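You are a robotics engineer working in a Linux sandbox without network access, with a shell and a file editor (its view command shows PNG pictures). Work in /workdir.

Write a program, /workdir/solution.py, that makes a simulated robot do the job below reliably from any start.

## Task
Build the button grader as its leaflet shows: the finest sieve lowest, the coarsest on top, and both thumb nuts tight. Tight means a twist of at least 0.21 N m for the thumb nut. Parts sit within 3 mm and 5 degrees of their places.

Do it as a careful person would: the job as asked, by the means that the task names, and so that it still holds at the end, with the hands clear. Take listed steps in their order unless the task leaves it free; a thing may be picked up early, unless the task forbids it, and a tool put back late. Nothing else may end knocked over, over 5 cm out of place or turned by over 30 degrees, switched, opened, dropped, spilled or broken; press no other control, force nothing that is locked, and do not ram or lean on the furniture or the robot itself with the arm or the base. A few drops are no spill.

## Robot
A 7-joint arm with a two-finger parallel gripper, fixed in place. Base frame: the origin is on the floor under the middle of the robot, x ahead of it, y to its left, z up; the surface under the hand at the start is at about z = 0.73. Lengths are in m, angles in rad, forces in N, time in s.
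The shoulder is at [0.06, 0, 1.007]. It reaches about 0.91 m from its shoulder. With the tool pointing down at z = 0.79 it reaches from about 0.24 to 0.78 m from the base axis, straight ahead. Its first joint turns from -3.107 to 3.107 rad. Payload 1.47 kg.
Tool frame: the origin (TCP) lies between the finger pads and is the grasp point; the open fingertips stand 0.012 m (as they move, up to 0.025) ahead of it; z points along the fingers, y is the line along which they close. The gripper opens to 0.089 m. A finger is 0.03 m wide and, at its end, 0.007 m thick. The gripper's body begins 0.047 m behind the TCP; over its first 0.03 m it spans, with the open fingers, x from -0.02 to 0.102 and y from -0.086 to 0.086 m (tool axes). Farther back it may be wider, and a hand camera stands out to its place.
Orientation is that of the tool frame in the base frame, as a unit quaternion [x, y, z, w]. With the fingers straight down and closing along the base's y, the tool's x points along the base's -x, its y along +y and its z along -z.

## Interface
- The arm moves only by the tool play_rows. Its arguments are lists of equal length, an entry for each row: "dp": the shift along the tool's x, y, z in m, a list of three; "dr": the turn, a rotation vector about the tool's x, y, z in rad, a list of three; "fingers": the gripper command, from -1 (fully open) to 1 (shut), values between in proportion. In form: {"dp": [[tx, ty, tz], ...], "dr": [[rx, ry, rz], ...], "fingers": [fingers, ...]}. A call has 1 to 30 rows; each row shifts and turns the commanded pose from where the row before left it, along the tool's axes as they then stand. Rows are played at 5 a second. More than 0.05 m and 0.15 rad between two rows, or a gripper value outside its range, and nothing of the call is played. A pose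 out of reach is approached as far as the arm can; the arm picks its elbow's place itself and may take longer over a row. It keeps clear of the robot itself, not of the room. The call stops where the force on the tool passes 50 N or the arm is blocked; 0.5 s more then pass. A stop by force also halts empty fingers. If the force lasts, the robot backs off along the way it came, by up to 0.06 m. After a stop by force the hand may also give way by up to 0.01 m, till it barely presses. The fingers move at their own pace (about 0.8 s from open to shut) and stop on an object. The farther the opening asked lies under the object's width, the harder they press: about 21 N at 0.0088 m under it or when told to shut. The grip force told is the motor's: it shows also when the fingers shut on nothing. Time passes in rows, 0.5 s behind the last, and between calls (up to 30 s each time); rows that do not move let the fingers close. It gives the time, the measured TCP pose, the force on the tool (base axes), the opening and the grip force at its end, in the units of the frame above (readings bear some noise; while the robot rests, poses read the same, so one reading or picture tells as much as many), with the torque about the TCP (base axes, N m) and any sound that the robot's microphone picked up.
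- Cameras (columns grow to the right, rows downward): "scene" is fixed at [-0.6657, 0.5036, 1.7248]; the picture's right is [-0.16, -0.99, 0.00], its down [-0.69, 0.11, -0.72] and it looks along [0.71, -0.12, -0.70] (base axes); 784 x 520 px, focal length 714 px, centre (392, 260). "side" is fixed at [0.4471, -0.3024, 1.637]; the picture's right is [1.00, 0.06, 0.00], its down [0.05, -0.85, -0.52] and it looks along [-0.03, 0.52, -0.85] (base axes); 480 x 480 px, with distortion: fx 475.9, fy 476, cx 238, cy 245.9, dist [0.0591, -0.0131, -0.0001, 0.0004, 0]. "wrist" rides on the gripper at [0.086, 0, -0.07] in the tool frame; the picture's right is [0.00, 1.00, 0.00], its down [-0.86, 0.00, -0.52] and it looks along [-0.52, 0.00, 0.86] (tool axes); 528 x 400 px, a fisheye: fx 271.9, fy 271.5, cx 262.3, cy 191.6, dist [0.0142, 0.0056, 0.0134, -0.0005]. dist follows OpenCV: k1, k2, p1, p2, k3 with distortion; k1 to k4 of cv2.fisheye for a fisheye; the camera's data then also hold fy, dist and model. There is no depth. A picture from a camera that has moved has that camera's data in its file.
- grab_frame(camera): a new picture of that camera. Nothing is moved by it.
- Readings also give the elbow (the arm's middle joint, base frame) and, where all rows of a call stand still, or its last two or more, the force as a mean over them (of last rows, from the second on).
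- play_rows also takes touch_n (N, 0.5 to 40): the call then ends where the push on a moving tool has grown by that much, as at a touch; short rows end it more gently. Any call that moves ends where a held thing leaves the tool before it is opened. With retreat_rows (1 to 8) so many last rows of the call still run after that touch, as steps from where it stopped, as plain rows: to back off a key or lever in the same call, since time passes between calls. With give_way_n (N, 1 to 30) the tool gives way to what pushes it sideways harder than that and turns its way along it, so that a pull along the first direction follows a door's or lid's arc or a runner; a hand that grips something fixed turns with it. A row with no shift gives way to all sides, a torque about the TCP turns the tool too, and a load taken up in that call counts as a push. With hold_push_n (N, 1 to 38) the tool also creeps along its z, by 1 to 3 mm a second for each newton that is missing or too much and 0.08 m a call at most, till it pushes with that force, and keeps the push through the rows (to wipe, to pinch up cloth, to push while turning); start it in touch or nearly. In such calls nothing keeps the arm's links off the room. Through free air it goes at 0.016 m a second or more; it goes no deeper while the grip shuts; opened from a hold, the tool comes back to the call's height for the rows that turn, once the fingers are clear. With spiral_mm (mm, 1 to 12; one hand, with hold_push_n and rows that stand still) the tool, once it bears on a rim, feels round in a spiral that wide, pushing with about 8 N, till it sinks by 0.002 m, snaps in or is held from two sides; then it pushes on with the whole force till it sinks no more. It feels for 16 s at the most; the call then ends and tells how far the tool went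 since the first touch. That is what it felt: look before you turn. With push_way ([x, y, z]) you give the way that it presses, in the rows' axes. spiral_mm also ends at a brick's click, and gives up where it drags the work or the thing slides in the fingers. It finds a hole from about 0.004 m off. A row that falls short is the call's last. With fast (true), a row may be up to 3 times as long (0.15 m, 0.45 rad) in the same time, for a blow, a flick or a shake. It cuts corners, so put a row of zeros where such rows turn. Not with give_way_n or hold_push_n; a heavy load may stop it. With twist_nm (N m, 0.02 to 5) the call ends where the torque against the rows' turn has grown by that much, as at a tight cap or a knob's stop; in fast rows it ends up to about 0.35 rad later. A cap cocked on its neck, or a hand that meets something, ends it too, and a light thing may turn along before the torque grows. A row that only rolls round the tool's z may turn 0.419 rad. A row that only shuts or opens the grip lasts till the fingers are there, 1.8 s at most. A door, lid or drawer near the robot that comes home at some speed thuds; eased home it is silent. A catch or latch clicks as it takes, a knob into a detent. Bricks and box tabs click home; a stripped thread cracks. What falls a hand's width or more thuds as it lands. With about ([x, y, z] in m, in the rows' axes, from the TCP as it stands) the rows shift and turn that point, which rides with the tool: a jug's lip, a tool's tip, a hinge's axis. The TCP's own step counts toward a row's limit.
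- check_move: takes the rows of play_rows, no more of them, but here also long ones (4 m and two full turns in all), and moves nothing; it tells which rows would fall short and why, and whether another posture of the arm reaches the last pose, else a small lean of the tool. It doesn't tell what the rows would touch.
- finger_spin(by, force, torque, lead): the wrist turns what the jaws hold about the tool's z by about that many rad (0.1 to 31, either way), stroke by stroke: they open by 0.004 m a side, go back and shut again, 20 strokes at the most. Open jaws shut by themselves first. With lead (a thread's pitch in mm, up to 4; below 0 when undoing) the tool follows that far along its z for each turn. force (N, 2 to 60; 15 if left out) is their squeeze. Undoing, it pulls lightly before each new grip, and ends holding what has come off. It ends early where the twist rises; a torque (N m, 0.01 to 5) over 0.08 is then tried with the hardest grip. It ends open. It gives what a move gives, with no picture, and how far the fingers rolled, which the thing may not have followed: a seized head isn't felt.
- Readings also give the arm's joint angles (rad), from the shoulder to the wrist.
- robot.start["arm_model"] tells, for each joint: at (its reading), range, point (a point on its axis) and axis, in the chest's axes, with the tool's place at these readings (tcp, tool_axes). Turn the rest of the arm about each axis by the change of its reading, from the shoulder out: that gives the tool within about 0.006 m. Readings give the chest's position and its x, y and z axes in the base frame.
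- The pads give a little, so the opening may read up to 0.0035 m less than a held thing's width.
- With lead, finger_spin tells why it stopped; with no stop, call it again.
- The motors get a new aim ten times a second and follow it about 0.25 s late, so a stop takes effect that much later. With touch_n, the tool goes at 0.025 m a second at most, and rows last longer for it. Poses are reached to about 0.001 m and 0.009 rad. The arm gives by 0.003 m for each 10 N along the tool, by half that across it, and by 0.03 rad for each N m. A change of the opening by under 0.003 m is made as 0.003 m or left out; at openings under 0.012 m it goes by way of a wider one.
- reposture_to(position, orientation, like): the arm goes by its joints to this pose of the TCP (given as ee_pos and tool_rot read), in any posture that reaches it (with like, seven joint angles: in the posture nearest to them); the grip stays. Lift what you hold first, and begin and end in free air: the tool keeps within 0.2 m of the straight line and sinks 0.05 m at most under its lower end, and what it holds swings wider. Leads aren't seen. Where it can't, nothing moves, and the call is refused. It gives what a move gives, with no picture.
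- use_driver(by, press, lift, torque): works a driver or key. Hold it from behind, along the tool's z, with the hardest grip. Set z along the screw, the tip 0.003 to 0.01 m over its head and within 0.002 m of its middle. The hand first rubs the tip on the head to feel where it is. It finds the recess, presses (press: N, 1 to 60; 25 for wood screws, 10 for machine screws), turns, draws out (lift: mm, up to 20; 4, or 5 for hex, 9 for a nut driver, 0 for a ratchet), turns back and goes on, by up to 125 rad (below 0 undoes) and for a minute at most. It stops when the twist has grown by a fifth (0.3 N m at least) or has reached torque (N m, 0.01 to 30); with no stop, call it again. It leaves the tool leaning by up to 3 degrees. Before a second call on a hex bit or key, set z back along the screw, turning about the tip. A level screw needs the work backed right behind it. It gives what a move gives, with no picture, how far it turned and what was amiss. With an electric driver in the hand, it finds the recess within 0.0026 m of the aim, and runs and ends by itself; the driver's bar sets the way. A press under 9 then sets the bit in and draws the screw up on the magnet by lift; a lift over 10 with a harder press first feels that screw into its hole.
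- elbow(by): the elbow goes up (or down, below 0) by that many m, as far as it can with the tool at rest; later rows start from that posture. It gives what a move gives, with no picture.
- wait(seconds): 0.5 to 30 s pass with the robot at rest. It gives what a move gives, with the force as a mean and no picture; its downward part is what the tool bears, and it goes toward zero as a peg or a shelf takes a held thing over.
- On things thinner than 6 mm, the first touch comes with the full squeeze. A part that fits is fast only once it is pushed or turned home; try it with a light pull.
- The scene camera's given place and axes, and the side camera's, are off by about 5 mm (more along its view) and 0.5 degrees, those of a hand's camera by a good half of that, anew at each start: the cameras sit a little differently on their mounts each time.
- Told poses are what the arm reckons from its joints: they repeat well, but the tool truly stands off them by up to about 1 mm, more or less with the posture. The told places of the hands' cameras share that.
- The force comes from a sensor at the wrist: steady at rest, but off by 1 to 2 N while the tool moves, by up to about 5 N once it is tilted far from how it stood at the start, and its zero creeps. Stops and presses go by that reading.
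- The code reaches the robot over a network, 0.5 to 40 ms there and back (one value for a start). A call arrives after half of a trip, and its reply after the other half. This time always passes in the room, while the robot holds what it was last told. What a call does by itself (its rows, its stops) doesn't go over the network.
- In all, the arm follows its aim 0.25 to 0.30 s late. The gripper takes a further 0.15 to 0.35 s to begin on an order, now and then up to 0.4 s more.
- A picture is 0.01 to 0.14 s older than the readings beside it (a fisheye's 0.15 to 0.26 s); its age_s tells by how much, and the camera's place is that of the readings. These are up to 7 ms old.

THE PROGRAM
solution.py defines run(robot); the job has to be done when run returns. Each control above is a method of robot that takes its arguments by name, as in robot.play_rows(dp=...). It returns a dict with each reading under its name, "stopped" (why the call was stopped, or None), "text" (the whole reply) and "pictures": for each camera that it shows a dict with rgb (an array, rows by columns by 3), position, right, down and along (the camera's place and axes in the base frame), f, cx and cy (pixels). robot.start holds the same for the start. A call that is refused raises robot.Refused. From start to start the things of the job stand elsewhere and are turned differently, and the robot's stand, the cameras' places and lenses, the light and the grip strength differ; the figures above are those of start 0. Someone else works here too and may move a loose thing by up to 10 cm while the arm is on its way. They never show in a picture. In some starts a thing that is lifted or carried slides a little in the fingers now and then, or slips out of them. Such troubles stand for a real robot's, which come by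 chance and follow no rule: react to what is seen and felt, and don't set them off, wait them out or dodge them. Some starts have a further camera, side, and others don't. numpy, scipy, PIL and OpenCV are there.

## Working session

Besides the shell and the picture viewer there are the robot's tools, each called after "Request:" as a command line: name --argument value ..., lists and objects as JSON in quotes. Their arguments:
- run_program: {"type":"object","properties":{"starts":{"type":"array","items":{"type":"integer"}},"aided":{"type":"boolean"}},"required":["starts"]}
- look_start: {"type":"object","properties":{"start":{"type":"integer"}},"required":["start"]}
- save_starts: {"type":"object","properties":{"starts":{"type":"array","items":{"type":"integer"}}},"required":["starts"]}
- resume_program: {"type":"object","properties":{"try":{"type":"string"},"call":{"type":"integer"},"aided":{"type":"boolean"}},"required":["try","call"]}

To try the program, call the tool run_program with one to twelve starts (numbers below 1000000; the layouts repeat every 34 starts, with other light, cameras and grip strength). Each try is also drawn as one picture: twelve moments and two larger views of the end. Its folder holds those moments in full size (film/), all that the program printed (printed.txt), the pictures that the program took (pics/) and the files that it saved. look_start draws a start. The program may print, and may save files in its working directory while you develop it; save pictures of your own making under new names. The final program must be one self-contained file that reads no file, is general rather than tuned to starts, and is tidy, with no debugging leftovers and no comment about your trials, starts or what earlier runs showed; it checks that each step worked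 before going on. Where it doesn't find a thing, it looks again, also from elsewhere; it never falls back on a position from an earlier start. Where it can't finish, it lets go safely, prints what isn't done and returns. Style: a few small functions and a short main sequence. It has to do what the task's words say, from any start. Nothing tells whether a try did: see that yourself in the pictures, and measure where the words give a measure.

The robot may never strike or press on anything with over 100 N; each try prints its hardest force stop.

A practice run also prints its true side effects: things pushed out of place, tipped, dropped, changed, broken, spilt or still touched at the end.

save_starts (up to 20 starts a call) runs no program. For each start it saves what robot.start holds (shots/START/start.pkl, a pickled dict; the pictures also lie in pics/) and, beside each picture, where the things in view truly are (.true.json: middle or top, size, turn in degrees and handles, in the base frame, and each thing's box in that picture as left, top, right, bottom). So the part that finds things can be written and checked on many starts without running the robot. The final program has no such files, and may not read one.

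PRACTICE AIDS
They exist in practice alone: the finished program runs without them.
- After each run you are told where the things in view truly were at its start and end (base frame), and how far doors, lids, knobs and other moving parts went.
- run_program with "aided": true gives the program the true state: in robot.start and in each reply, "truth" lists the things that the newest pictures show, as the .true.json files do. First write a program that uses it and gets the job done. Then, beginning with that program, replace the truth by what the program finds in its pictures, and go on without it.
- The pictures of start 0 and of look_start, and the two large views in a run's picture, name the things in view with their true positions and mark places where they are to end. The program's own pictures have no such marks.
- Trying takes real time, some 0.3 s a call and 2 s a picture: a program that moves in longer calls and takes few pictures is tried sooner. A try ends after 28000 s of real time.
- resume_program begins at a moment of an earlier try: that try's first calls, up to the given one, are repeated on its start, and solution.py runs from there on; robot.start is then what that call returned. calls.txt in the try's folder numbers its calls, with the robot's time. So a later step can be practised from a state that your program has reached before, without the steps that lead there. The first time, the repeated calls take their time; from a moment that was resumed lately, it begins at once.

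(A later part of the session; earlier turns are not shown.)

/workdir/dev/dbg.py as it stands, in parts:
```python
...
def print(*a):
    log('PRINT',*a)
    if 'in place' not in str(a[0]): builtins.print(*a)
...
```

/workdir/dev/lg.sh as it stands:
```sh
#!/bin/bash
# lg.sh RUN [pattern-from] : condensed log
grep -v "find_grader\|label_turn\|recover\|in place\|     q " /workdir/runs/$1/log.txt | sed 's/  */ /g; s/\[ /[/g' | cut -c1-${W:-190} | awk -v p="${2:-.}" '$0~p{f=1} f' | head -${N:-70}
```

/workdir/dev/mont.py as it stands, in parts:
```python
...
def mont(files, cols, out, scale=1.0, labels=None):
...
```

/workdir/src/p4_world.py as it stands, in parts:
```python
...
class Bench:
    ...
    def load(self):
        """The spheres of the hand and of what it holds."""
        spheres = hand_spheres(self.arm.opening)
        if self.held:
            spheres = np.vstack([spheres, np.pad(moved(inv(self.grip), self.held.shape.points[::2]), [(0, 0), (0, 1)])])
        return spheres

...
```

Request:
run_program --starts '[204,205,209,211,216,217]' --aided true

```text
start 204: the program ran to its end; ended at 1673 s after 807 calls; force stops 0; side effects: none; picture: runs/043_start204/film.png
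truly, at the start (base frame, m): catch pan middle [0.709, 0.206, 0.753], turned 129.0 degrees; blue sieve middle [0.112, 0.385, 0.753], turned -42.0 degrees; green sieve middle [0.537, 0.276, 0.753], turned -45.0 degrees; yellow sieve middle [0.18, 0.633, 0.753], turned -45.0 degrees; orange sieve middle [0.375, 0.15, 0.753], turned -41.0 degrees; red sieve middle [0.276, 0.537, 0.753], turned -45.0 degrees; sieve cover middle [0.025, 0.532, 0.753], turned 173.0 degrees; clamp bar middle [0.279, 0.279, 0.758], turned -45.0 degrees; spacer collar middle [0.526, 0.11, 0.747], turned -31.0 degrees; spacer collar middle [0.577, 0.187, 0.747], turned -44.0 degrees; thumb nut middle [0.629, 0.112, 0.749], turned -105.0 degrees; thumb nut middle [0.58, -0.05, 0.74], turned 28.0 degrees; grader board middle [0.354, 0.354, 0.74], turned -45.0 degrees; grader base middle [0.389, 0.389, 0.846], turned -45.0 degrees
truly, at the end (base frame, m): catch pan middle [0.389, 0.389, 0.769], turned 68.0 degrees; blue sieve middle [0.389, 0.389, 0.79], turned -44.0 degrees; green sieve middle [0.389, 0.389, 0.811], turned -44.0 degrees; yellow sieve middle [0.389, 0.388, 0.832], turned -45.0 degrees; orange sieve middle [0.389, 0.389, 0.853], turned -45.0 degrees; red sieve middle [0.389, 0.389, 0.874], turned -45.0 degrees; sieve cover middle [0.39, 0.389, 0.895], turned 144.0 degrees; clamp bar middle [0.39, 0.389, 0.917], turned -45.0 degrees; spacer collar middle [0.336, 0.441, 0.932], turned 20.0 degrees; spacer collar middle [0.441, 0.336, 0.932], turned -17.0 degrees; thumb nut middle [0.336, 0.441, 0.95], turned 110.0 degrees; thumb nut middle [0.441, 0.337, 0.95], turned 99.0 degrees; grader base middle [0.389, 0.389, 0.846], turned -45.0 degrees; grader board middle [0.354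, 0.354, 0.74], turned -45.0 degrees; button grader leaflet middle [0.61, 0.544, 0.863], turned -34.0 degrees
blue sieve: TEST DROP at [ 0. -0. 71.]
cover: TEST DROP at [   0. -126.  176.]
cover: TEST DROP at [-177. -122.   46.]
left thumb nut: TEST DROP at [-74.  -1. 237.]
left thumb nut: the fingers met something
left thumb nut: TEST DROP at [-209. -142.   36.]
placed 12 calls 807 pics 160 cpu 210 t 1673.0

start 205: the program ran to its end; ended at 1045 s after 609 calls; force stops 0; side effects: none; picture: runs/043_start205/film.png
truly, at the start (base frame, m): catch pan middle [0.804, 0.175, 0.753], turned -59.0 degrees; blue sieve middle [0.233, 0.433, 0.753], turned -8.0 degrees; green sieve middle [0.643, 0.311, 0.753], turned -45.0 degrees; yellow sieve middle [0.286, 0.668, 0.753], turned -45.0 degrees; orange sieve middle [0.541, 0.209, 0.753], turned -45.0 degrees; red sieve middle [0.382, 0.573, 0.753], turned -45.0 degrees; sieve cover middle [0.113, 0.542, 0.753], turned 26.0 degrees; clamp bar middle [0.385, 0.315, 0.758], turned -45.0 degrees; spacer collar middle [0.755, 0.263, 0.747], turned -17.0 degrees; spacer collar middle [0.547, 0.092, 0.747], turned -104.0 degrees; thumb nut middle [0.706, 0.213, 0.749], turned 30.0 degrees; thumb nut middle [0.748, 0.051, 0.74], turned -30.0 degrees
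truly, at the end (base frame, m): catch pan middle [0.572, 0.494, 0.767], turned -144.0 degrees; blue sieve middle [0.573, 0.495, 0.788], turned -45.0 degrees; green sieve middle [0.574, 0.497, 0.809], turned -45.0 degrees; yellow sieve middle [0.575, 0.498, 0.83], turned -45.0 degrees; orange sieve middle [0.501, 0.39, 0.753], turned -134.0 degrees; red sieve middle [0.383, 0.574, 0.753], turned -45.0 degrees; sieve cover middle [0.115, 0.543, 0.753], turned 26.0 degrees; clamp bar middle [0.387, 0.316, 0.758], turned -45.0 degrees; spacer collar middle [0.756, 0.264, 0.747], turned -17.0 degrees; spacer collar middle [0.549, 0.093, 0.747], turned -104.0 degrees; thumb nut middle [0.708, 0.214, 0.749], turned 30.0 degrees; thumb nut middle [0.748, 0.051, 0.74], turned -30.0 degrees; grader base middle [0.573, 0.496, 0.844], turned -45.0 degrees; grader board middle [0.461, 0.39, 0.74], turned -45.0 degrees; button grader leaflet middle [0.694, 0.624, 0.863], turned -43.0 degrees
catch pan: TEST DROP at [ 0. -4. 47.]
green sieve: TEST DROP at [   0. -125.   93.]
orange sieve: TEST DROP at [  -0. -126.  134.]
orange sieve: stopped in row 9: the force on the tool changed by as much as was asked; the commanded pose now lies on the row's line, as far along as the tool got
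Stopped, as it can't be brought to its seat. Not done: orange sieve, red sieve, cover, clamp bar, right collar, left collar, right thumb nut, left thumb nut
placed 4 calls 609 pics 126 cpu 172 t 1045.5

start 209: the program ran to its end; ended at 1271 s after 572 calls; force stops 0; side effects: none; picture: runs/043_start209/film.png
truly, at the start (base frame, m): catch pan middle [0.576, -0.396, 0.753], turned 15.0 degrees; blue sieve middle [0.35, 0.12, 0.753], turned 82.0 degrees; green sieve middle [0.525, -0.235, 0.753], turned -90.0 degrees; yellow sieve middle [0.525, 0.27, 0.753], turned -90.0 degrees; orange sieve middle [0.364, -0.244, 0.753], turned -169.0 degrees; red sieve middle [0.525, 0.135, 0.753], turned -90.0 degrees; sieve cover middle [0.38, 0.27, 0.753], turned -90.0 degrees; clamp bar middle [0.345, -0.05, 0.758], turned -90.0 degrees; spacer collar middle [0.377, -0.455, 0.747], turned -150.0 degrees; spacer collar middle [0.469, -0.493, 0.738], turned -154.0 degrees; thumb nut middle [0.31, -0.457, 0.749], turned 92.0 degrees; thumb nut middle [0.427, -0.393, 0.749], turned -175.0 degrees; grader base middle [0.5, -0.05, 0.846], turned -90.0 degrees; grader board middle [0.45, -0.05, 0.74], turned -90.0 degrees; button grader leaflet middle [0.779, -0.029, 0.863], turned -74.0 degrees
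truly, at the end (base frame, m): catch pan middle [0.501, -0.05, 0.769], turned 135.0 degrees; blue sieve middle [0.5, -0.05, 0.79], turned -90.0 degrees; green sieve middle [0.5, -0.051, 0.811], turned -89.0 degrees; yellow sieve middle [0.499, -0.05, 0.832], turned -90.0 degrees; orange sieve middle [0.5, -0.05, 0.853], turned -90.0 degrees; red sieve middle [0.5, -0.05, 0.874], turned -90.0 degrees; sieve cover middle [0.5, -0.049, 0.895], turned -135.0 degrees; clamp bar middle [0.5, -0.05, 0.917], turned -90.0 degrees; spacer collar middle [0.5, 0.024, 0.932], turned -126.0 degrees; spacer collar middle [0.501, -0.124, 0.932], turned -78.0 degrees; thumb nut middle [0.5, -0.124, 0.95], turned 104.0 degrees; thumb nut middle [0.5, 0.024, 0.95], turned -151.0 degrees; grader base middle [0.5, -0.05, 0.846], turned -90.0 degrees; grader board middle [0.45, -0.05, 0.74], turned -90.0 degrees; button grader leaflet middle [0.779, -0.029, 0.863], turned -74.0 degrees
blue sieve: the fingers didn't get it
left collar: TEST DROP at [   0. -131.  235.]
left collar: TEST DROP at [-71. -34. 235.]
placed 12 calls 572 pics 122 cpu 149 t 1271.4

start 211: the program ran to its end; ended at 1489 s after 708 calls; force stops 1, the hardest at 50 N; side effects: none; picture: runs/043_start211/film.png
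truly, at the start (base frame, m): catch pan middle [0.726, 0.084, 0.753], turned -82.0 degrees; blue sieve middle [0.235, 0.402, 0.753], turned -145.0 degrees; green sieve middle [0.608, 0.276, 0.753], turned -45.0 degrees; yellow sieve middle [0.251, 0.633, 0.753], turned -45.0 degrees; orange sieve middle [0.49, 0.125, 0.753], turned -93.0 degrees; red sieve middle [0.346, 0.537, 0.753], turned -45.0 degrees; sieve cover middle [0.127, 0.489, 0.753], turned 142.0 degrees; clamp bar middle [0.35, 0.279, 0.758], turned -45.0 degrees; spacer collar middle [0.765, 0.197, 0.747], turned -82.0 degrees; spacer collar middle [0.701, 0.301, 0.747], turned -41.0 degrees; thumb nut middle [0.647, -0.054, 0.74], turned -35.0 degrees; thumb nut middle [0.618, 0.007, 0.749], turned -42.0 degrees; grader board middle [0.424, 0.354, 0.74], turned -45.0 degrees; grader base middle [0.46, 0.389, 0.846], turned -45.0 degrees
truly, at the end (base frame, m): catch pan middle [0.46, 0.389, 0.769], turned -144.0 degrees; blue sieve middle [0.461, 0.389, 0.79], turned -44.0 degrees; green sieve middle [0.46, 0.388, 0.811], turned -45.0 degrees; yellow sieve middle [0.459, 0.388, 0.832], turned -45.0 degrees; orange sieve middle [0.46, 0.387, 0.853], turned -45.0 degrees; red sieve middle [0.46, 0.389, 0.874], turned -45.0 degrees; sieve cover middle [0.46, 0.388, 0.895], turned -103.0 degrees; clamp bar middle [0.46, 0.389, 0.917], turned -45.0 degrees; spacer collar middle [0.511, 0.336, 0.932], turned -62.0 degrees; spacer collar middle [0.407, 0.441, 0.932], turned 2.0 degrees; thumb nut middle [0.512, 0.337, 0.95], turned 22.0 degrees; thumb nut middle [0.407, 0.441, 0.95], turned -36.0 degrees; grader base middle [0.46, 0.389, 0.846], turned -45.0 degrees; grader board middle [0.424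, 0.354, 0.74], turned -45.0 degrees; button grader leaflet middle [0.695, 0.498, 0.863], turned -48.0 degrees
catch pan: TEST DROP at [   1. -125.   50.]
red sieve: TEST DROP at [-178.   -5.  188.]
red sieve: no free way
cover: TEST DROP at [-102. -138.   85.]
cover: TEST DROP at [  -0. -126.  177.]
right collar: TEST DROP at [182. -23. 236.]
right thumb nut: TEST DROP at [  90. -116.   65.]
placed 12 calls 708 pics 150 cpu 189 t 1489.3

start 216: the program ran to its end; ended at 1517 s after 707 calls; force stops 0; side effects: none; picture: runs/043_start216/film.png
truly, at the start (base frame, m): catch pan middle [0.769, 0.059, 0.753], turned 117.0 degrees; blue sieve middle [0.244, 0.364, 0.753], turned -45.0 degrees; green sieve middle [0.608, 0.205, 0.753], turned -45.0 degrees; yellow sieve middle [0.251, 0.562, 0.753], turned -45.0 degrees; orange sieve middle [0.459, 0.066, 0.753], turned 120.0 degrees; red sieve middle [0.346, 0.467, 0.753], turned -45.0 degrees; sieve cover middle [0.104, 0.456, 0.753], turned -94.0 degrees; clamp bar middle [0.35, 0.209, 0.758], turned -45.0 degrees; spacer collar middle [0.615, 0.105, 0.747], turned 65.0 degrees; spacer collar middle [0.735, -0.038, 0.738], turned -180.0 degrees; thumb nut middle [0.701, 0.135, 0.749], turned 136.0 degrees; thumb nut middle [0.559, 0.023, 0.749], turned 40.0 degrees; grader base middle [0.46, 0.318, 0.846], turned -45.0 degrees; grader board middle [0.424, 0.283, 0.74], turned -45.0 degrees
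truly, at the end (base frame, m): catch pan middle [0.46, 0.319, 0.769], turned 71.0 degrees; blue sieve middle [0.461, 0.319, 0.79], turned -45.0 degrees; green sieve middle [0.46, 0.318, 0.811], turned -45.0 degrees; yellow sieve middle [0.46, 0.318, 0.832], turned -45.0 degrees; orange sieve middle [0.459, 0.319, 0.853], turned -45.0 degrees; red sieve middle [0.46, 0.318, 0.874], turned -46.0 degrees; sieve cover middle [0.459, 0.318, 0.895], turned -140.0 degrees; clamp bar middle [0.46, 0.319, 0.917], turned 135.0 degrees; spacer collar middle [0.512, 0.265, 0.932], turned 50.0 degrees; spacer collar middle [0.408, 0.37, 0.932], turned -150.0 degrees; thumb nut middle [0.512, 0.266, 0.95], turned 147.0 degrees; thumb nut middle [0.407, 0.37, 0.95], turned 132.0 degrees; grader base middle [0.46, 0.318, 0.846], turned -45.0 degrees; grader board middle [0.424, 0.283, 0.74], turned -45.0 degrees; button grader leaflet middle [0.68, 0.424, 0.863], turned -47.0 degrees
clamp bar: TEST DROP at [  0. -85. 200.]
clamp bar: it isn't where it was seen; looking again
right collar: TEST DROP at [148. -90. 116.]
right thumb nut: TEST DROP at [ 74.  -1. 237.]
right thumb nut: stopped in row 10: the held thing left the tool; the commanded pose is now the measured one
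left thumb nut: TEST DROP at [180. -52.  35.]
left thumb nut: stopped in row 4: the held thing left the tool; the commanded pose is now the measured one
placed 12 calls 707 pics 155 cpu 193 t 1517.2

start 217: the program ran to its end; ended at 1188 s after 615 calls; force stops 1, the hardest at 50 N; side effects: none; picture: runs/043_start217/film.png
truly, at the start (base frame, m): catch pan middle [0.154, -0.69, 0.753], turned -137.0 degrees; blue sieve middle [0.364, -0.173, 0.753], turned -135.0 degrees; green sieve middle [0.205, -0.537, 0.753], turned -135.0 degrees; yellow sieve middle [0.526, -0.12, 0.753], turned 35.0 degrees; orange sieve middle [0.102, -0.435, 0.753], turned -135.0 degrees; red sieve middle [0.467, -0.276, 0.753], turned -135.0 degrees; sieve cover middle [0.41, -0.031, 0.753], turned -110.0 degrees; clamp bar middle [0.209, -0.279, 0.758], turned -135.0 degrees; spacer collar middle [0.015, -0.663, 0.747], turned 81.0 degrees; spacer collar middle [-0.003, -0.56, 0.747], turned 135.0 degrees; thumb nut middle [-0.026, -0.455, 0.749], turned -65.0 degrees; thumb nut middle [-0.074, -0.528, 0.749], turned -85.0 degrees; grader base middle [0.318, -0.389, 0.846], turned -135.0 degrees; grader board middle [0.283, -0.354, 0.74], turned -135.0 degrees; button grader leaflet middle [0.47, -0.57, 0.863], turned -138.0 degrees
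truly, at the end (base frame, m): catch pan middle [0.318, -0.389, 0.769], turned 14.0 degrees; blue sieve middle [0.318, -0.39, 0.79], turned -135.0 degrees; green sieve middle [0.318, -0.39, 0.811], turned -135.0 degrees; yellow sieve middle [0.319, -0.39, 0.832], turned -135.0 degrees; orange sieve middle [0.319, -0.389, 0.853], turned -135.0 degrees; red sieve middle [0.319, -0.389, 0.874], turned -135.0 degrees; sieve cover middle [0.427, -0.195, 0.753], turned -103.0 degrees; clamp bar middle [0.232, -0.266, 0.758], turned -114.0 degrees; spacer collar middle [0.015, -0.663, 0.747], turned 81.0 degrees; spacer collar middle [-0.003, -0.56, 0.747], turned 135.0 degrees; thumb nut middle [-0.025, -0.455, 0.749], turned -65.0 degrees; thumb nut middle [-0.074, -0.528, 0.749], turned -85.0 degrees; grader base middle [0.318, -0.389, 0.846], turned -135.0 degrees; grader board middle [0.283, -0.354, 0.74], turned -135.0 degrees; button grader leaflet middle [0.47, -0.57, 0.863], turned -138.0 degrees
catch pan: TEST DROP at [  24. -256.   61.]
cover: TEST DROP at [ -1.   1. 176.]
cover: the fingers didn't get it
cover: the fingers didn't get it
cover: the fingers didn't get it
cover: the fingers didn't get it
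cover: the fingers didn't get it
cover: the fingers didn't get it
cover: the fingers didn't get it
cover: the fingers didn't get it
Stopped, as it can't be brought to its seat. Not done: cover, clamp bar, right collar, left collar, right thumb nut, left thumb nut
placed 6 calls 612 pics 130 cpu 323 t 1187.8
```

```bash
cd /workdir/dev; N=42 W=175 ./lg.sh 043_start205 "orange sieve: TEST" | grep -v "^ "; echo; grep -n -B7 -A3 "passed\|50 N" /workdir/runs/043_start211/log.txt | sed 's/  */ /g' | cut -c1-220 | head -30; echo;  N=40 W=175 ./lg.sh 043_start217 "cover: TEST" | grep -v "^ "
```

```text
[c314 p71 cpu108] PRINT orange sieve: TEST DROP at [-0. -126. 134.]
[c326 p74 cpu119] survey 
[c327 p74 cpu119] repo stop: None pos [256.6 582.5 1034.1] F [-0.6 -0.8 -1. ] Mz 0.030 w 18.7 t 562.4 
[c333 p76 cpu123] examine orange sieve at [478.3 402.1 753. ] tilt 0.0 yaw -49.1 | err [0.3 0.1 0. ] ttilt 0 tyaw -49.0
[c340 p77 cpu124] play 5 stop: None pos [431. 406. 775.8] F [0.8 0. -0.4] Mz 0.010 w 25.0 t 588.6 
[c341 p77 cpu124] close_on orange sieve at [478.2 401.6 753.4] tilt 0.2 yaw -49.1 | err [0.2 -0.4 0.4] ttilt 0 tyaw -49.0 part-in-hand [-1. 47.3 22.3] lean 0.0 w 5.5 hand lean
[c343 p78 cpu124] measure_grip orange sieve at [478.4 401.2 793.5] tilt 0.3 yaw -46.1 | err [0.4 0.2 1.5] ttilt 0 tyaw -46.0 part-in-hand [-1.3 47.5 22.1] lean 0.5 w 5.1
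[c346 p79 cpu125] measure_grip orange sieve at [483.3 406.2 873.2] tilt 0.0 yaw -43.4 | err [0.3 -0.8 1.2] ttilt 0 tyaw -45.0 part-in-hand [-1.4 47.8 22.8] lean 0.2 w 5.1
[c349 p80 cpu126] measure_grip orange sieve at [571.6 494.7 873.3] tilt 0.2 yaw -45.6 | err [0.6 -0.3 1.3] ttilt 0 tyaw -46.0 part-in-hand [-1.4 47.6 22.5] lean 0.3 w 5.1
[c350 p80 cpu132] play 6 stop: row 9: TOUCH pos [538.9 526.2 894.5] F [0.1 -1.5 -0.8] Mz 0.040 w 5.1 t 607.8 
[c350 p80 cpu132] lower TROUBLE stopped in row 9: the force on the tool changed by as much as was asked; the commanded pose now lies on the row's line, as far along as the too
[c350 p80 cpu132] PRINT orange sieve: stopped in row 9: the force on the tool changed by as much as was asked; the commanded pose now lies on the row's line, as far along as t
[c353 p80 cpu132] play 3 stop: row 8: TOUCH pos [468. 424.5 779.2] F [0.8 0. -0.5] Mz 0.010 w 5.1 t 613.2 
[c356 p80 cpu132] set_down 
[c360 p81 cpu133] repo stop: None pos [474.1 343.7 883. ] F [0.9 -0.4 -0.1] Mz 0.050 w 18.7 t 624.3 
[c363 p82 cpu135] examine orange sieve at [501.4 390.2 753. ] tilt 0.0 yaw -87.5 | err [0.4 0.2 0. ] ttilt 0 tyaw -87.0
[c370 p83 cpu136] play 5 stop: None pos [458.8 411.6 774.3] F [0.8 -0.3 -0.2] Mz 0.010 w 25.0 t 642.3 
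[c371 p83 cpu136] close_on orange sieve at [500.9 390. 754.3] tilt 0.4 yaw -87.3 | err [-0.1 -0. 1.3] ttilt 0 tyaw -87.0 part-in-hand [0.3 47.3 21.1] lean 0.0 w 5.5 hand lean 
[c373 p84 cpu136] measure_grip orange sieve at [500.3 389.1 792.9] tilt 0.3 yaw -87.9 | err [0.3 -0.9 0.9] ttilt 0 tyaw -89.0 part-in-hand [-0.9 47.1 21.8] lean 0.3 w 5.5
[c376 p84 cpu137] play 3 stop: row 8: TOUCH pos [468.2 423.5 779.4] F [-1.7 -2.4 4.7] Mz 0.090 w 5.5 t 652.1 
[c379 p84 cpu137] set_down 
[c386 p86 cpu139] examine orange sieve at [500.2 390.9 753. ] tilt 0.0 yaw -106.0 | err [0.2 0.9 0. ] ttilt 0 tyaw -106.0
[c388 p86 cpu140] repo stop: None pos [441.9 330. 877.9] F [0.4 -0.2 -0.5] Mz 0.000 w 35.9 t 674.3 
[c394 p87 cpu140] play 5 stop: None pos [468.1 424.9 778.6] F [0.9 0. 2.9] Mz 0.020 w 25.0 t 683.6 
[c395 p87 cpu140] close_on orange sieve at [500.2 390.5 753.4] tilt 0.9 yaw -105.8 | err [0.2 0.5 0.4] ttilt 0 tyaw -106.0 part-in-hand [-1.5 47.3 24.8] lean 0.0 w 5.1 hand le
[c397 p88 cpu140] measure_grip orange sieve at [500. 391. 790.6] tilt 0.9 yaw -104.5 | err [0. -0. 0.6] ttilt 1 tyaw -104.0 part-in-hand [-0.1 47. 24.3] lean 1.0 w 5.1
[c400 p88 cpu141] play 3 stop: row 8: TOUCH pos [468.3 422.1 778.5] F [0.7 -0.1 -0.7] Mz 0.030 w 5.1 t 692.6 
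[c403 p88 cpu141] set_down 
[c407 p89 cpu141] repo stop: None pos [461.8 336. 876.6] F [0.9 -0.8 -0.5] Mz 0.040 w 18.7 t 702.8 
[c411 p90 cpu143] examine orange sieve at [501.8 389.4 753. ] tilt 0.0 yaw -103.5 | err [-0.2 0.4 0. ] ttilt 0 tyaw -103.0
[c413 p90 cpu144] repo stop: None pos [445. 336. 870.9] F [0.4 0. -0.9] Mz 0.000 w 35.9 t 716.5 
[c419 p91 cpu144] play 5 stop: None pos [476.7 429.9 776.1] F [0.7 -0.3 -0.3] Mz 0.020 w 25.0 t 726.1 
[c420 p91 cpu144] close_on orange sieve at [501.3 389.7 753.3] tilt 0.2 yaw -103.5 | err [-0.7 0.7 0.3] ttilt 0 tyaw -103.0 part-in-hand [0.1 47.3 22.6] lean 0.0 w 5.5 hand le
[c422 p92 cpu144] measure_grip orange sieve at [501.7 389.2 791.5] tilt 0.5 yaw -103.3 | err [-0.3 0.2 0.5] ttilt 0 tyaw -103.0 part-in-hand [-0.1 47.7 24.3] lean 0.7 w 5.5

288- right collar at [702.4 303.8 750. ] tilt 0.0 yaw 0.0 | err [1.4 2.8 3. ] ttilt 0 tyaw -41.0
289- left collar at [769.7 197.8 750. ] tilt 0.0 yaw 0.0 | err [4.7 0.8 3. ] ttilt 0 tyaw -82.0
290- right thumb nut at [621.5 6.7 750. ] tilt 0.0 yaw 0.0 | err [ 3.5 -0.3 1. ] ttilt 0 tyaw -42.0
291- left thumb nut at [644.6 -41. 750. ] tilt 0.0 yaw 0.0 | err [-2.4 13. 10. ] ttilt 0 tyaw -35.0
292-[c386 p86 cpu118] q measure black 0.59
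293-[c386 p86 cpu118] examine cover at [384.1 314.4 765.8] tilt 19.0 yaw 45.5 | err [ 1.1 0.4 -1.2] ttilt 20 tyaw 125.0
294-[c391 p86 cpu119] play 3 stop: row 12: TOUCH pos [385.5 314. 809.3] F [ 1.1 -0.3 -0.6] Mz 0.000 w 0.0 t 646.1 
295:[c392 p86 cpu119] play stop: row 7: the force on the tool passed its limit at 50 N (the readings are from after the stop) pos [407.2 291.6 806.8] F [1.5 0.2 0.2] Mz 0.010 w 0.0 t 647.9 
296-[c402 p89 cpu122] q find_grader None 0.54
297-[c402 p89 cpu122] find_grader at [460.3 390.6 739. ] tilt 0.0 yaw -44.8 | err [ 0.3 1.6 -107. ] ttilt 0 tyaw -45.0
298-[c402 p89 cpu124] q spot black 0.61

[c295 p67 cpu86] PRINT cover: TEST DROP at [-1. 1. 176.]
[c307 p70 cpu92] survey 
[c308 p70 cpu92] repo stop: None pos [66.1 -560.4 1035.6] F [0. 0.4 -0.5] Mz -0.020 w 44.8 t 509.2 
[c314 p72 cpu96] examine cover at [231.2 -312.4 767.5] tilt 9.2 yaw -38.0 | err [2.2 -1.4 11.5] ttilt 167 tyaw -95.0
[c316 p72 cpu96] repo stop: None pos [159.7 -247.4 886.6] F [0.6 -0.1 -0.5] Mz 0.000 w 60.8 t 528.4 
[c322 p73 cpu97] play 5 stop: None pos [228.7 -314.5 795.7] F [0.6 0.1 -0.1] Mz 0.000 w 50.8 t 535.7 
[c323 p73 cpu97] play stop: row 1: the force on the tool passed its limit at 50 N (the readings are from after the stop) pos [229. -315.1 797.8] F [0.7 -1. -0.1] Mz 0.010 w 0.
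[c323 p73 cpu97] close_on TROUBLE the fingers didn't get it
[c323 p73 cpu97] PRINT cover: the fingers didn't get it
[c333 p75 cpu97] repo stop: None pos [276.8 -347.7 1033.8] F [0.6 0. -0.3] Mz -0.020 w 44.8 t 551.4 
[c336 p76 cpu147] survey 
[c337 p76 cpu147] repo stop: None pos [476.6 -150.2 1036.4] F [0.5 0. -0.3] Mz -0.010 w 44.8 t 585.9 
[c344 p78 cpu150] examine cover at [236. -314. 767.3] tilt 9.7 yaw -43.3 | err [2. -2. 11.3] ttilt 169 tyaw -100.0
[c346 p78 cpu151] repo stop: None pos [183.6 -257.8 892.1] F [0.8 0.2 -0.4] Mz -0.010 w 0.0 t 605.9 
[c349 p78 cpu151] play 3 stop: row 16: TOUCH pos [236.2 -314. 796. ] F [1.1 -0.3 0.5] Mz 0.000 w 0.0 t 612.5 
[c350 p78 cpu151] play stop: None pos [392.1 -159.2 763.5] F [-2.6 -2.4 6.1] Mz -0.010 w 0.0 t 619.0 
[c360 p81 cpu191] survey 
[c361 p81 cpu191] repo stop: None pos [65.9 -561.7 1032.6] F [0.7 0.3 -0.8] Mz -0.030 w 0.0 t 662.0 
[c368 p83 cpu194] examine cover at [286.6 -261.9 767.3] tilt 8.6 yaw -19.8 | err [2.6 -0.9 12.3] ttilt 170 tyaw -90.0
[c375 p84 cpu194] play 5 stop: row 7: TOUCH pos [284.7 -262.2 796.1] F [1. 0.2 1.2] Mz 0.000 w 51.2 t 690.9 
[c376 p84 cpu194] close_on TROUBLE the fingers didn't get it
[c376 p84 cpu194] PRINT cover: the fingers didn't get it
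```

```bash
cd /workdir/dev; grep "find_grader at" /workdir/runs/043_start205/log.txt | sed 's/  */ /g' | cut -c1-120 | awk 'NR<30' | cut -d'|' -f1 | tr '\n' ';'; echo; N=30 W=175 ./lg.sh 043_start205 "green sieve: TEST" | grep -v "^ "
```

```text
[c28 p9 cpu19] find_grader at [494.8 424.4 739. ] tilt 0.0 yaw -45.0 ;[c51 p14 cpu33] find_grader at [494.7 426.6 739. ] tilt 0.0 yaw -45.0 ;[c66 p17 cpu38] find_grader at [571.5 493.9 739. ] tilt 0.0 yaw -45.0 ;[c88 p22 cpu51] find_grader at [571.5 496.4 739. ] tilt 0.0 yaw -44.4 ;[c91 p23 cpu52] find_grader at [570.7 494.6 739. ] tilt 0.0 yaw -44.5 ;[c98 p24 cpu52] find_grader at [569.8 493.7 739. ] tilt 0.0 yaw -44.6 ;[c117 p29 cpu56] find_grader at [571.9 496.2 739. ] tilt 0.0 yaw -44.5 ;[c120 p30 cpu57] find_grader at [569.9 493.5 739. ] tilt 0.0 yaw -44.8 ;[c128 p31 cpu58] find_grader at [569.9 494. 739. ] tilt 0.0 yaw -44.7 ;[c161 p38 cpu63] find_grader at [570.6 494.1 739. ] tilt 0.0 yaw -44.4 ;[c182 p43 cpu76] find_grader at [572.3 496.2 739. ] tilt 0.0 yaw -45.0 ;[c185 p44 cpu77] find_grader at [570.4 493.7 739. ] tilt 0.0 yaw -44.7 ;[c193 p45 cpu78] find_grader at [573.1 496.4 739. ] tilt 0.0 yaw -43.4 ;[c213 p50 cpu85] find_grader at [571.4 494.9 739. ] tilt 0.0 yaw -44.6 ;[c216 p51 cpu86] find_grader at [570.6 493.4 739. ] tilt 0.0 yaw -44.8 ;[c224 p52 cpu87] find_grader at [573.9 496.2 739. ] tilt 0.0 yaw -45.3 ;[c245 p57 cpu94] find_grader at [571.6 495.1 739. ] tilt 0.0 yaw -45.2 ;[c248 p58 cpu95] find_grader at [571.1 492.3 739. ] tilt 0.0 yaw -44.9 ;[c257 p59 cpu96] find_grader at [572.5 496.1 739. ] tilt 0.0 yaw -42.3 ;[c276 p64 cpu101] find_grader at [573.2 496.2 739. ] tilt 0.0 yaw -44.7 ;[c279 p65 cpu102] find_grader at [574.3 496.7 739. ] tilt 0.0 yaw -45.0 ;[c295 p67 cpu103] find_grader at [573.4 495.9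 739. ] tilt 0.0 yaw -46.7 ;[c326 p74 cpu110] find_grader at [571. 494.6 739. ] tilt 0.0 yaw -44.6 ;[c346 p79 cpu126] find_grader at [572.1 493.5 739. ] tilt 0.0 yaw -44.7 ;[c349 p80 cpu132] find_grader at [619.5 620.7 739. ] tilt 0.0 yaw -43.7 ;
[c148 p35 cpu61] PRINT green sieve: TEST DROP at [0. -125. 93.]
[c152 p35 cpu61] repo stop: None pos [448.1 372. 909.9] F [0.2 -0.4 -0.4] Mz 0.010 w 18.7 t 280.1 
[c161 p38 cpu71] survey 
[c162 p38 cpu71] repo stop: None pos [255.2 580.5 1035.3] F [-1.3 -0.8 -1.3] Mz 0.000 w 18.7 t 301.6 
[c166 p39 cpu71] repo stop: None pos [410.1 333. 875.2] F [0.3 -0.7 -0.4] Mz 0.030 w 18.7 t 308.1 
[c169 p40 cpu74] examine green sieve at [475.9 400.5 753. ] tilt 0.0 yaw -45.9 | err [-0.1 0.5 0. ] ttilt 0 tyaw -46.0
[c176 p41 cpu74] play 5 stop: None pos [441.1 366.4 773.8] F [0.1 -0.5 -0.4] Mz 0.010 w 25.0 t 330.6 
[c177 p41 cpu74] close_on green sieve at [474.5 399.9 753.3] tilt 0.3 yaw -45.6 | err [-1.5 -0.1 0.3] ttilt 0 tyaw -46.0 part-in-hand [-0.6 -47.3 20.5] lean 0.0 w 5.5 hand lea
[c179 p42 cpu75] measure_grip green sieve at [474.1 400.9 790. ] tilt 0.5 yaw -47.8 | err [0.1 0.9 0. ] ttilt 0 tyaw -48.0 part-in-hand [-1.7 -47.6 23.2] lean 0.2 w 5.5
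[c182 p43 cpu75] measure_grip green sieve at [483.2 404.9 833.4] tilt 1.0 yaw -44.2 | err [-0.8 -0.1 1.4] ttilt 0 tyaw -44.0 part-in-hand [-1.4 -47.3 21.9] lean 1.1 w 5.5
[c185 p44 cpu76] measure_grip green sieve at [572.8 496.9 831.3] tilt 0.7 yaw -45.0 | err [-0.2 0.9 0.3] ttilt 1 tyaw -45.0 part-in-hand [-1.8 -48. 22.6] lean 1.0 w 5.5
[c189 p44 cpu77] play 3 stop: row 6: TOUCH pos [538.7 457.6 834.5] F [0. -0.5 -0.2] Mz 0.010 w 5.5 t 346.5 
[c189 p44 cpu77] lower 
[c193 p45 cpu78] confirm green sieve False off [-0. -4.2 -0.9 -2.3 -0.3 -1.1] at [570.2 493.3 810.1] tilt 2.3 yaw -44.5 | err [0.2 0.3 1.1] ttilt 2 tyaw -45.0
[c200 p47 cpu83] examine green sieve at [570.5 493.4 810.9] tilt 0.0 yaw -44.5 | err [0.5 0.4 1.9] ttilt 2 tyaw -45.0
[c207 p48 cpu84] play 5 stop: None pos [536.8 459.2 831.5] F [0.4 -0.7 -0.4] Mz 0.020 w 25.0 t 377.5 
[c208 p48 cpu84] close_on green sieve at [570. 492.8 809.4] tilt 0.1 yaw -44.6 | err [0. -0.2 0.4] ttilt 2 tyaw -45.0 part-in-hand [-0.1 47.3 22.1] lean 0.0 w 5.5 hand lean 0
[c210 p49 cpu84] measure_grip green sieve at [570.4 493. 852.8] tilt 0.7 yaw -44.4 | err [0.4 -0. 1.8] ttilt 0 tyaw -45.0 part-in-hand [-0.3 47.7 18.5] lean 0.6 w 5.5
[c213 p50 cpu84] measure_grip green sieve at [487.6 405.2 830.5] tilt 0.3 yaw -43.6 | err [0.6 0.2 1.5] ttilt 1 tyaw -44.0 part-in-hand [-0.1 47.7 18.8] lean 0.4 w 5.5
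[c216 p51 cpu85] measure_grip green sieve at [571.7 494.7 831.7] tilt 0.5 yaw -44.3 | err [0.7 -0.3 0.7] ttilt 1 tyaw -44.0 part-in-hand [-0.1 47.8 19. ] lean 0.5 w 5.5
```

View /workdir/runs/043_start205/film.png

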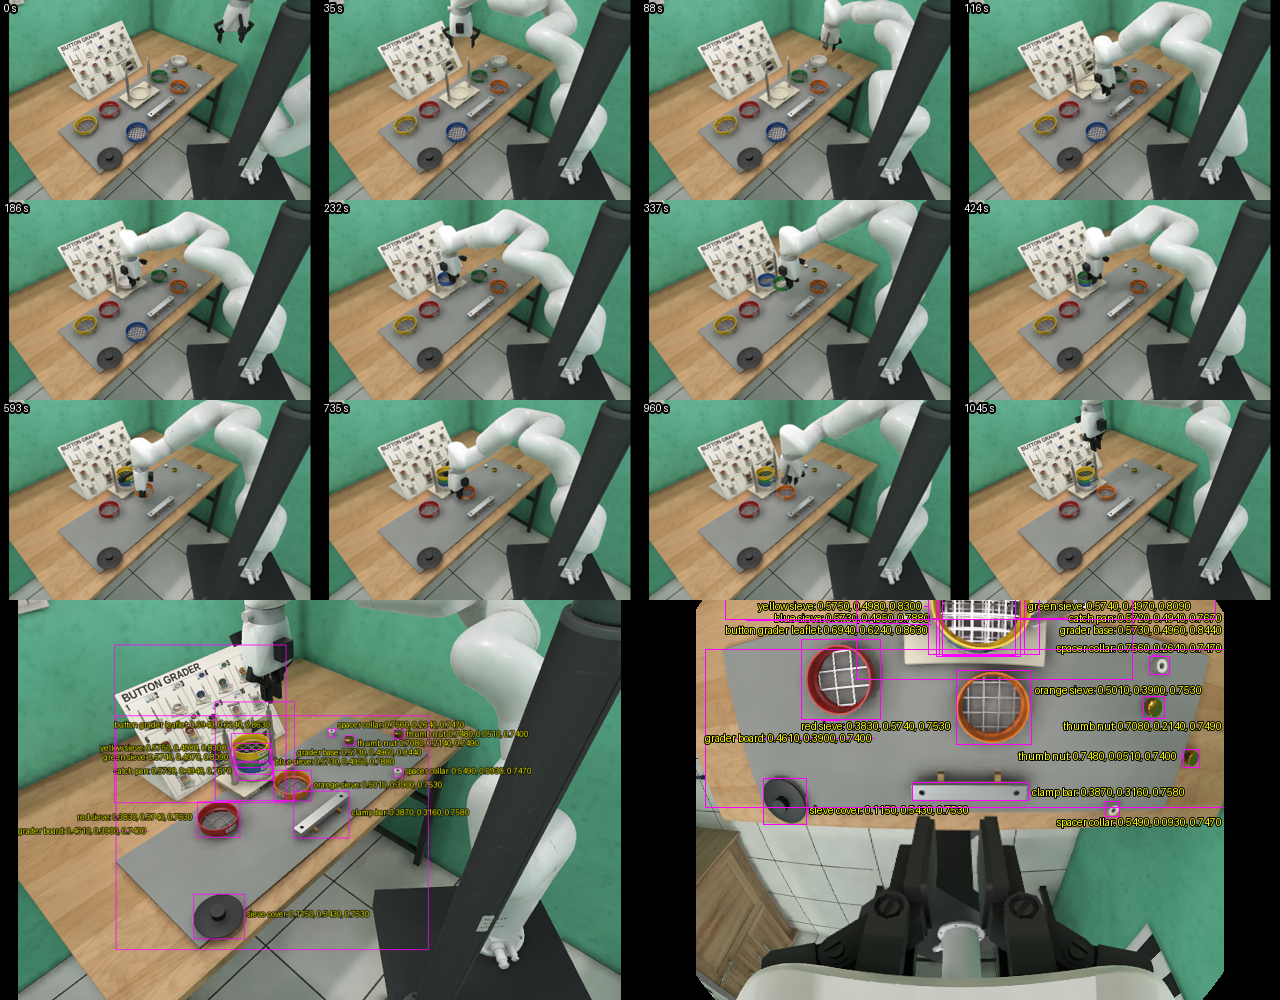

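```bash
cd /workdir/dev; N=14 W=190 ./lg.sh 043_start209 "confirm catch pan" | grep -v "^ "; echo; N=16 W=190 ./lg.sh 043_start211 "red sieve: TEST" | grep -v "^ "; echo; N=30 W=190 ./lg.sh 043_start204 "left thumb nut: TEST" | grep -v "^ " | head -16
```

```text
[c60 p16 cpu35] confirm catch pan True off [-0.1 1.2 0.8 0.3 0.2 150. ] at [501.2 -49.8 769.8] tilt 0.3 yaw 60.0 | err [0.2 0.2 0.8] ttilt 0 tyaw 134.0
[c64 p17 cpu35] repo stop: None pos [278.3 125.8 872.1] F [0. 0.4 -0.1] Mz 0.000 w 18.9 t 117.4 
[c69 p18 cpu37] repo stop: None pos [286.4 119.4 888.6] F [0. 0.3 0. ] Mz 0.010 w 18.9 t 129.1 
[c74 p19 cpu37] repo stop: None pos [294.8 156.6 874.1] F [0.4 0.7 0. ] Mz -0.010 w 18.9 t 140.4 
[c82 p21 cpu37] repo stop: None pos [300.3 209.6 883.6] F [0. 0.2 0. ] Mz 0.000 w 18.9 t 155.7 
[c85 p22 cpu37] examine blue sieve at [350.1 119.6 753. ] tilt 0.0 yaw 82.0 | err [0.1 -0.4 0. ] ttilt 0 tyaw 82.0
[c92 p23 cpu37] play 5 stop: None pos [303.4 126.2 776. ] F [0. 0.3 0.1] Mz 0.010 w 25.0 t 168.1 
[c93 p23 cpu37] close_on TROUBLE the fingers didn't get it
[c93 p23 cpu37] PRINT blue sieve: the fingers didn't get it
[c105 p26 cpu46] survey 

[c242 p56 cpu66] PRINT red sieve: TEST DROP at [-178. -5. 188.]
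[c254 p59 cpu75] survey 
[c255 p59 cpu75] repo stop: None pos [632. 138.1 1034.7] F [0.6 -0.4 -0.7] Mz 0.030 w 18.9 t 412.1 
[c262 p61 cpu79] examine red sieve at [413.6 535.7 760.9] tilt 10.1 yaw -51.4 | err [-0.4 0.7 -0.1] ttilt 11 tyaw -51.0
[c269 p62 cpu80] play 5 stop: None pos [458.4 521.1 790.9] F [0.5 -0.3 -0.7] Mz -0.010 w 24.8 t 441.0 
[c270 p62 cpu80] close_on red sieve at [413.4 537.7 769.6] tilt 6.4 yaw -51.6 | err [-0.6 2.7 8.6] ttilt 11 tyaw -51.0 part-in-hand [1.1 -47.3 22.6] lean 0.0 w 5.3 hand lean 6
[c272 p63 cpu80] measure_grip red sieve at [413.2 537.1 809.8] tilt 7.9 yaw -51.9 | err [1.2 1.1 0.8] ttilt 8 tyaw -51.0 part-in-hand [0.6 -46.6 22.3] lean 1.6 w 5.3
[c273 p63 cpu81] short row 5 (row 5: the arm is stretched; short by 0.02 m and 0.0 rad; another posture of the arm reaches the last pose)
[c274 p63 cpu81] short row 5 (row 5: the arm is stretched; short by 0.02 m and 0.0 rad; another posture of the arm reaches the last pose)

[c586 p114 cpu148] PRINT left thumb nut: TEST DROP at [-74. -1. 237.]
[c598 p117 cpu152] survey 
[c599 p117 cpu152] repo stop: None pos [560.8 135.4 1036. ] F [1.6 -1.1 0.8] Mz 0.080 w 43.7 t 1140.2 
[c608 p120 cpu155] examine left thumb nut at [272.6 360. 749.3] tilt 179.4 yaw -37.6 | err [-0.4 -0. 0.3] ttilt 180 tyaw -76.0
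[c616 p121 cpu158] play 5 stop: row 6: TOUCH pos [266.1 356.8 775.7] F [0.5 -0.7 1.6] Mz 0.000 w 49.6 t 1175.4 
[c616 p121 cpu158] close_on TROUBLE the fingers met something
[c616 p121 cpu158] PRINT left thumb nut: the fingers met something
[c619 p121 cpu158] repo stop: None pos [263.8 356. 830. ] F [1.4 -0.8 0.5] Mz 0.020 w 49.6 t 1179.2 
[c628 p124 cpu162] survey 
[c629 p124 cpu162] repo stop: None pos [559.9 136.3 1035.7] F [1.8 -0.5 0.6] Mz 0.080 w 49.6 t 1196.2 
[c639 p127 cpu165] examine left thumb nut at [272.9 359.9 749.4] tilt 178.8 yaw -35.8 | err [-0.1 -0.1 0.4] ttilt 180 tyaw -76.0
[c643 p127 cpu169] play 3 stop: row 15: TOUCH pos [272.9 359.7 783.2] F [0.9 -1.5 0.3] Mz -0.010 w 0.0 t 1229.2 
[c644 p127 cpu169] play stop: None pos [176.5 385.5 782.2] F [0.8 -0.6 -0.1] Mz -0.010 w 0.0 t 1235.8 
[c654 p130 cpu173] survey 
[c655 p130 cpu173] repo stop: None pos [562.4 136.1 1035.1] F [1.6 -0.7 0.8] Mz 0.060 w 0.0 t 1251.8 
[c659 p131 cpu173] repo stop: None pos [156.6 326.6 828.6] F [1.3 -1. -0.5] Mz -0.020 w 0.0 t 1257.9 
```

```bash
cd /workdir/dev; cat > u18.py <<'EOF'
from tw import *
P=load('043_start209'); 
for k in (21,22,23,24):
    p=P[k]; x=[t for t in p.truth if t['name']=='blue sieve']; print(k,p.tag,p.raw['state']['time_s'],[(t['centre'],t['yaw']) for t in x], 'w',p.opening)
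mont([P[k].lens['rgb'][:,:,::-1] for k in (22,23)],2,'a.png')
EOF
python u18.py; grep -A12 "c92 p23" /workdir/runs/043_start209/log.txt | sed 's/  */ /g' | cut -c1-150| head -12; grep "c2[78][0-9] p63" /workdir/runs/043_start211/log.txt | cut -c1-150 | tail -5;  grep -h "c243 \|c26[3-9] " /workdir/runs/043_start211/log.txt | cut -c1-150 | head
```

```text
[c92 p23 cpu37] play 5 stop: None pos [303.4 126.2 776. ] F [0. 0.3 0.1] Mz 0.010 w 25.0 t 168.1 
[c93 p23 cpu37] close_on TROUBLE the fingers didn't get it
[c93 p23 cpu37] PRINT blue sieve: the fingers didn't get it
[c96 p23 cpu37] recover 
[c105 p26 cpu38] q find_grader None 0.52
[c105 p26 cpu38] find_grader at [500.1 -49.7 739. ] tilt 0.0 yaw -90.0 | err [ 0.1 0.3 -107. ] ttilt 0 tyaw -90.0
[c105 p26 cpu39] q spot blue 0.42
[c105 p26 cpu40] q spot green 0.50
[c105 p26 cpu41] q spot yellow 0.50
[c105 p26 cpu41] q spot yellow 0.11
[c105 p26 cpu42] q spot orange 0.37
[c105 p26 cpu43] q spot red 0.52
[c278 p63 cpu81]   short row 5, 6 (row 5: the arm is stretched; short by 0.011 m and 0.0 rad; another posture of the arm reaches the last pose)
[c278 p63 cpu81] PRINT red sieve: no free way
[c281 p63 cpu81]    play 3 stop: row 8: TOUCH pos [358.4 521.1 776.8] F [ 0.4 -0.4 -0.3] Mz 0.000 w 5.3 t 450.7 
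[c284 p63 cpu81] set_down 
[c284 p63 cpu81] recover 
[c266 p62 cpu80]      q close_on red 0.61
[c269 p62 cpu80]    play 5 stop: None pos [458.4 521.1 790.9] F [ 0.5 -0.3 -0.7] Mz -0.010 w 24.8 t 441.0 Traceback (most recent call last):
  File "/workdir/dev/u18.py", line 4, in <module>
    p=P[k]; x=[t for t in p.truth if t['name']=='blue sieve']; print(k,p.tag,p.raw['state']['time_s'],[(t['centre'],t['yaw']) for t in x], 'w',p.opening)
                                                                                                                                               ^^^^^^^^^
AttributeError: 'Picture' object has no attribute 'opening'
```

```bash
cd /workdir/dev; sed -i "s/p.opening/p.raw['state']['width']/" u18.py; python u18.py; sed -n 88,100p /workdir/runs/043_start209/calls.txt
```

```text
21 look 158.0 [([0.35, 0.12, 0.753], 82.0)] w 0.0189
22 close_on 163.3 [([0.35, 0.12, 0.753], 82.0)] w 0.0358
23 overview 178.9 [([0.406, 0.143, 0.753], 83.0)] w 0.0189
24 overview 181.5 [([0.406, 0.143, 0.753], 83.0)] w 0.0189
88 163.3 s play_rows
89 163.3 s grab_frame
90 165.1 s play_rows
91 166.2 s play_rows
92 168.1 s play_rows
93 169.9 s play_rows
94 171.6 s play_rows
95 172.8 s play_rows
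96 174.1 s play_rows
97 174.2 s check_move
98 178.9 s play_rows
99 178.9 s grab_frame
100 179.0 s check_move
```

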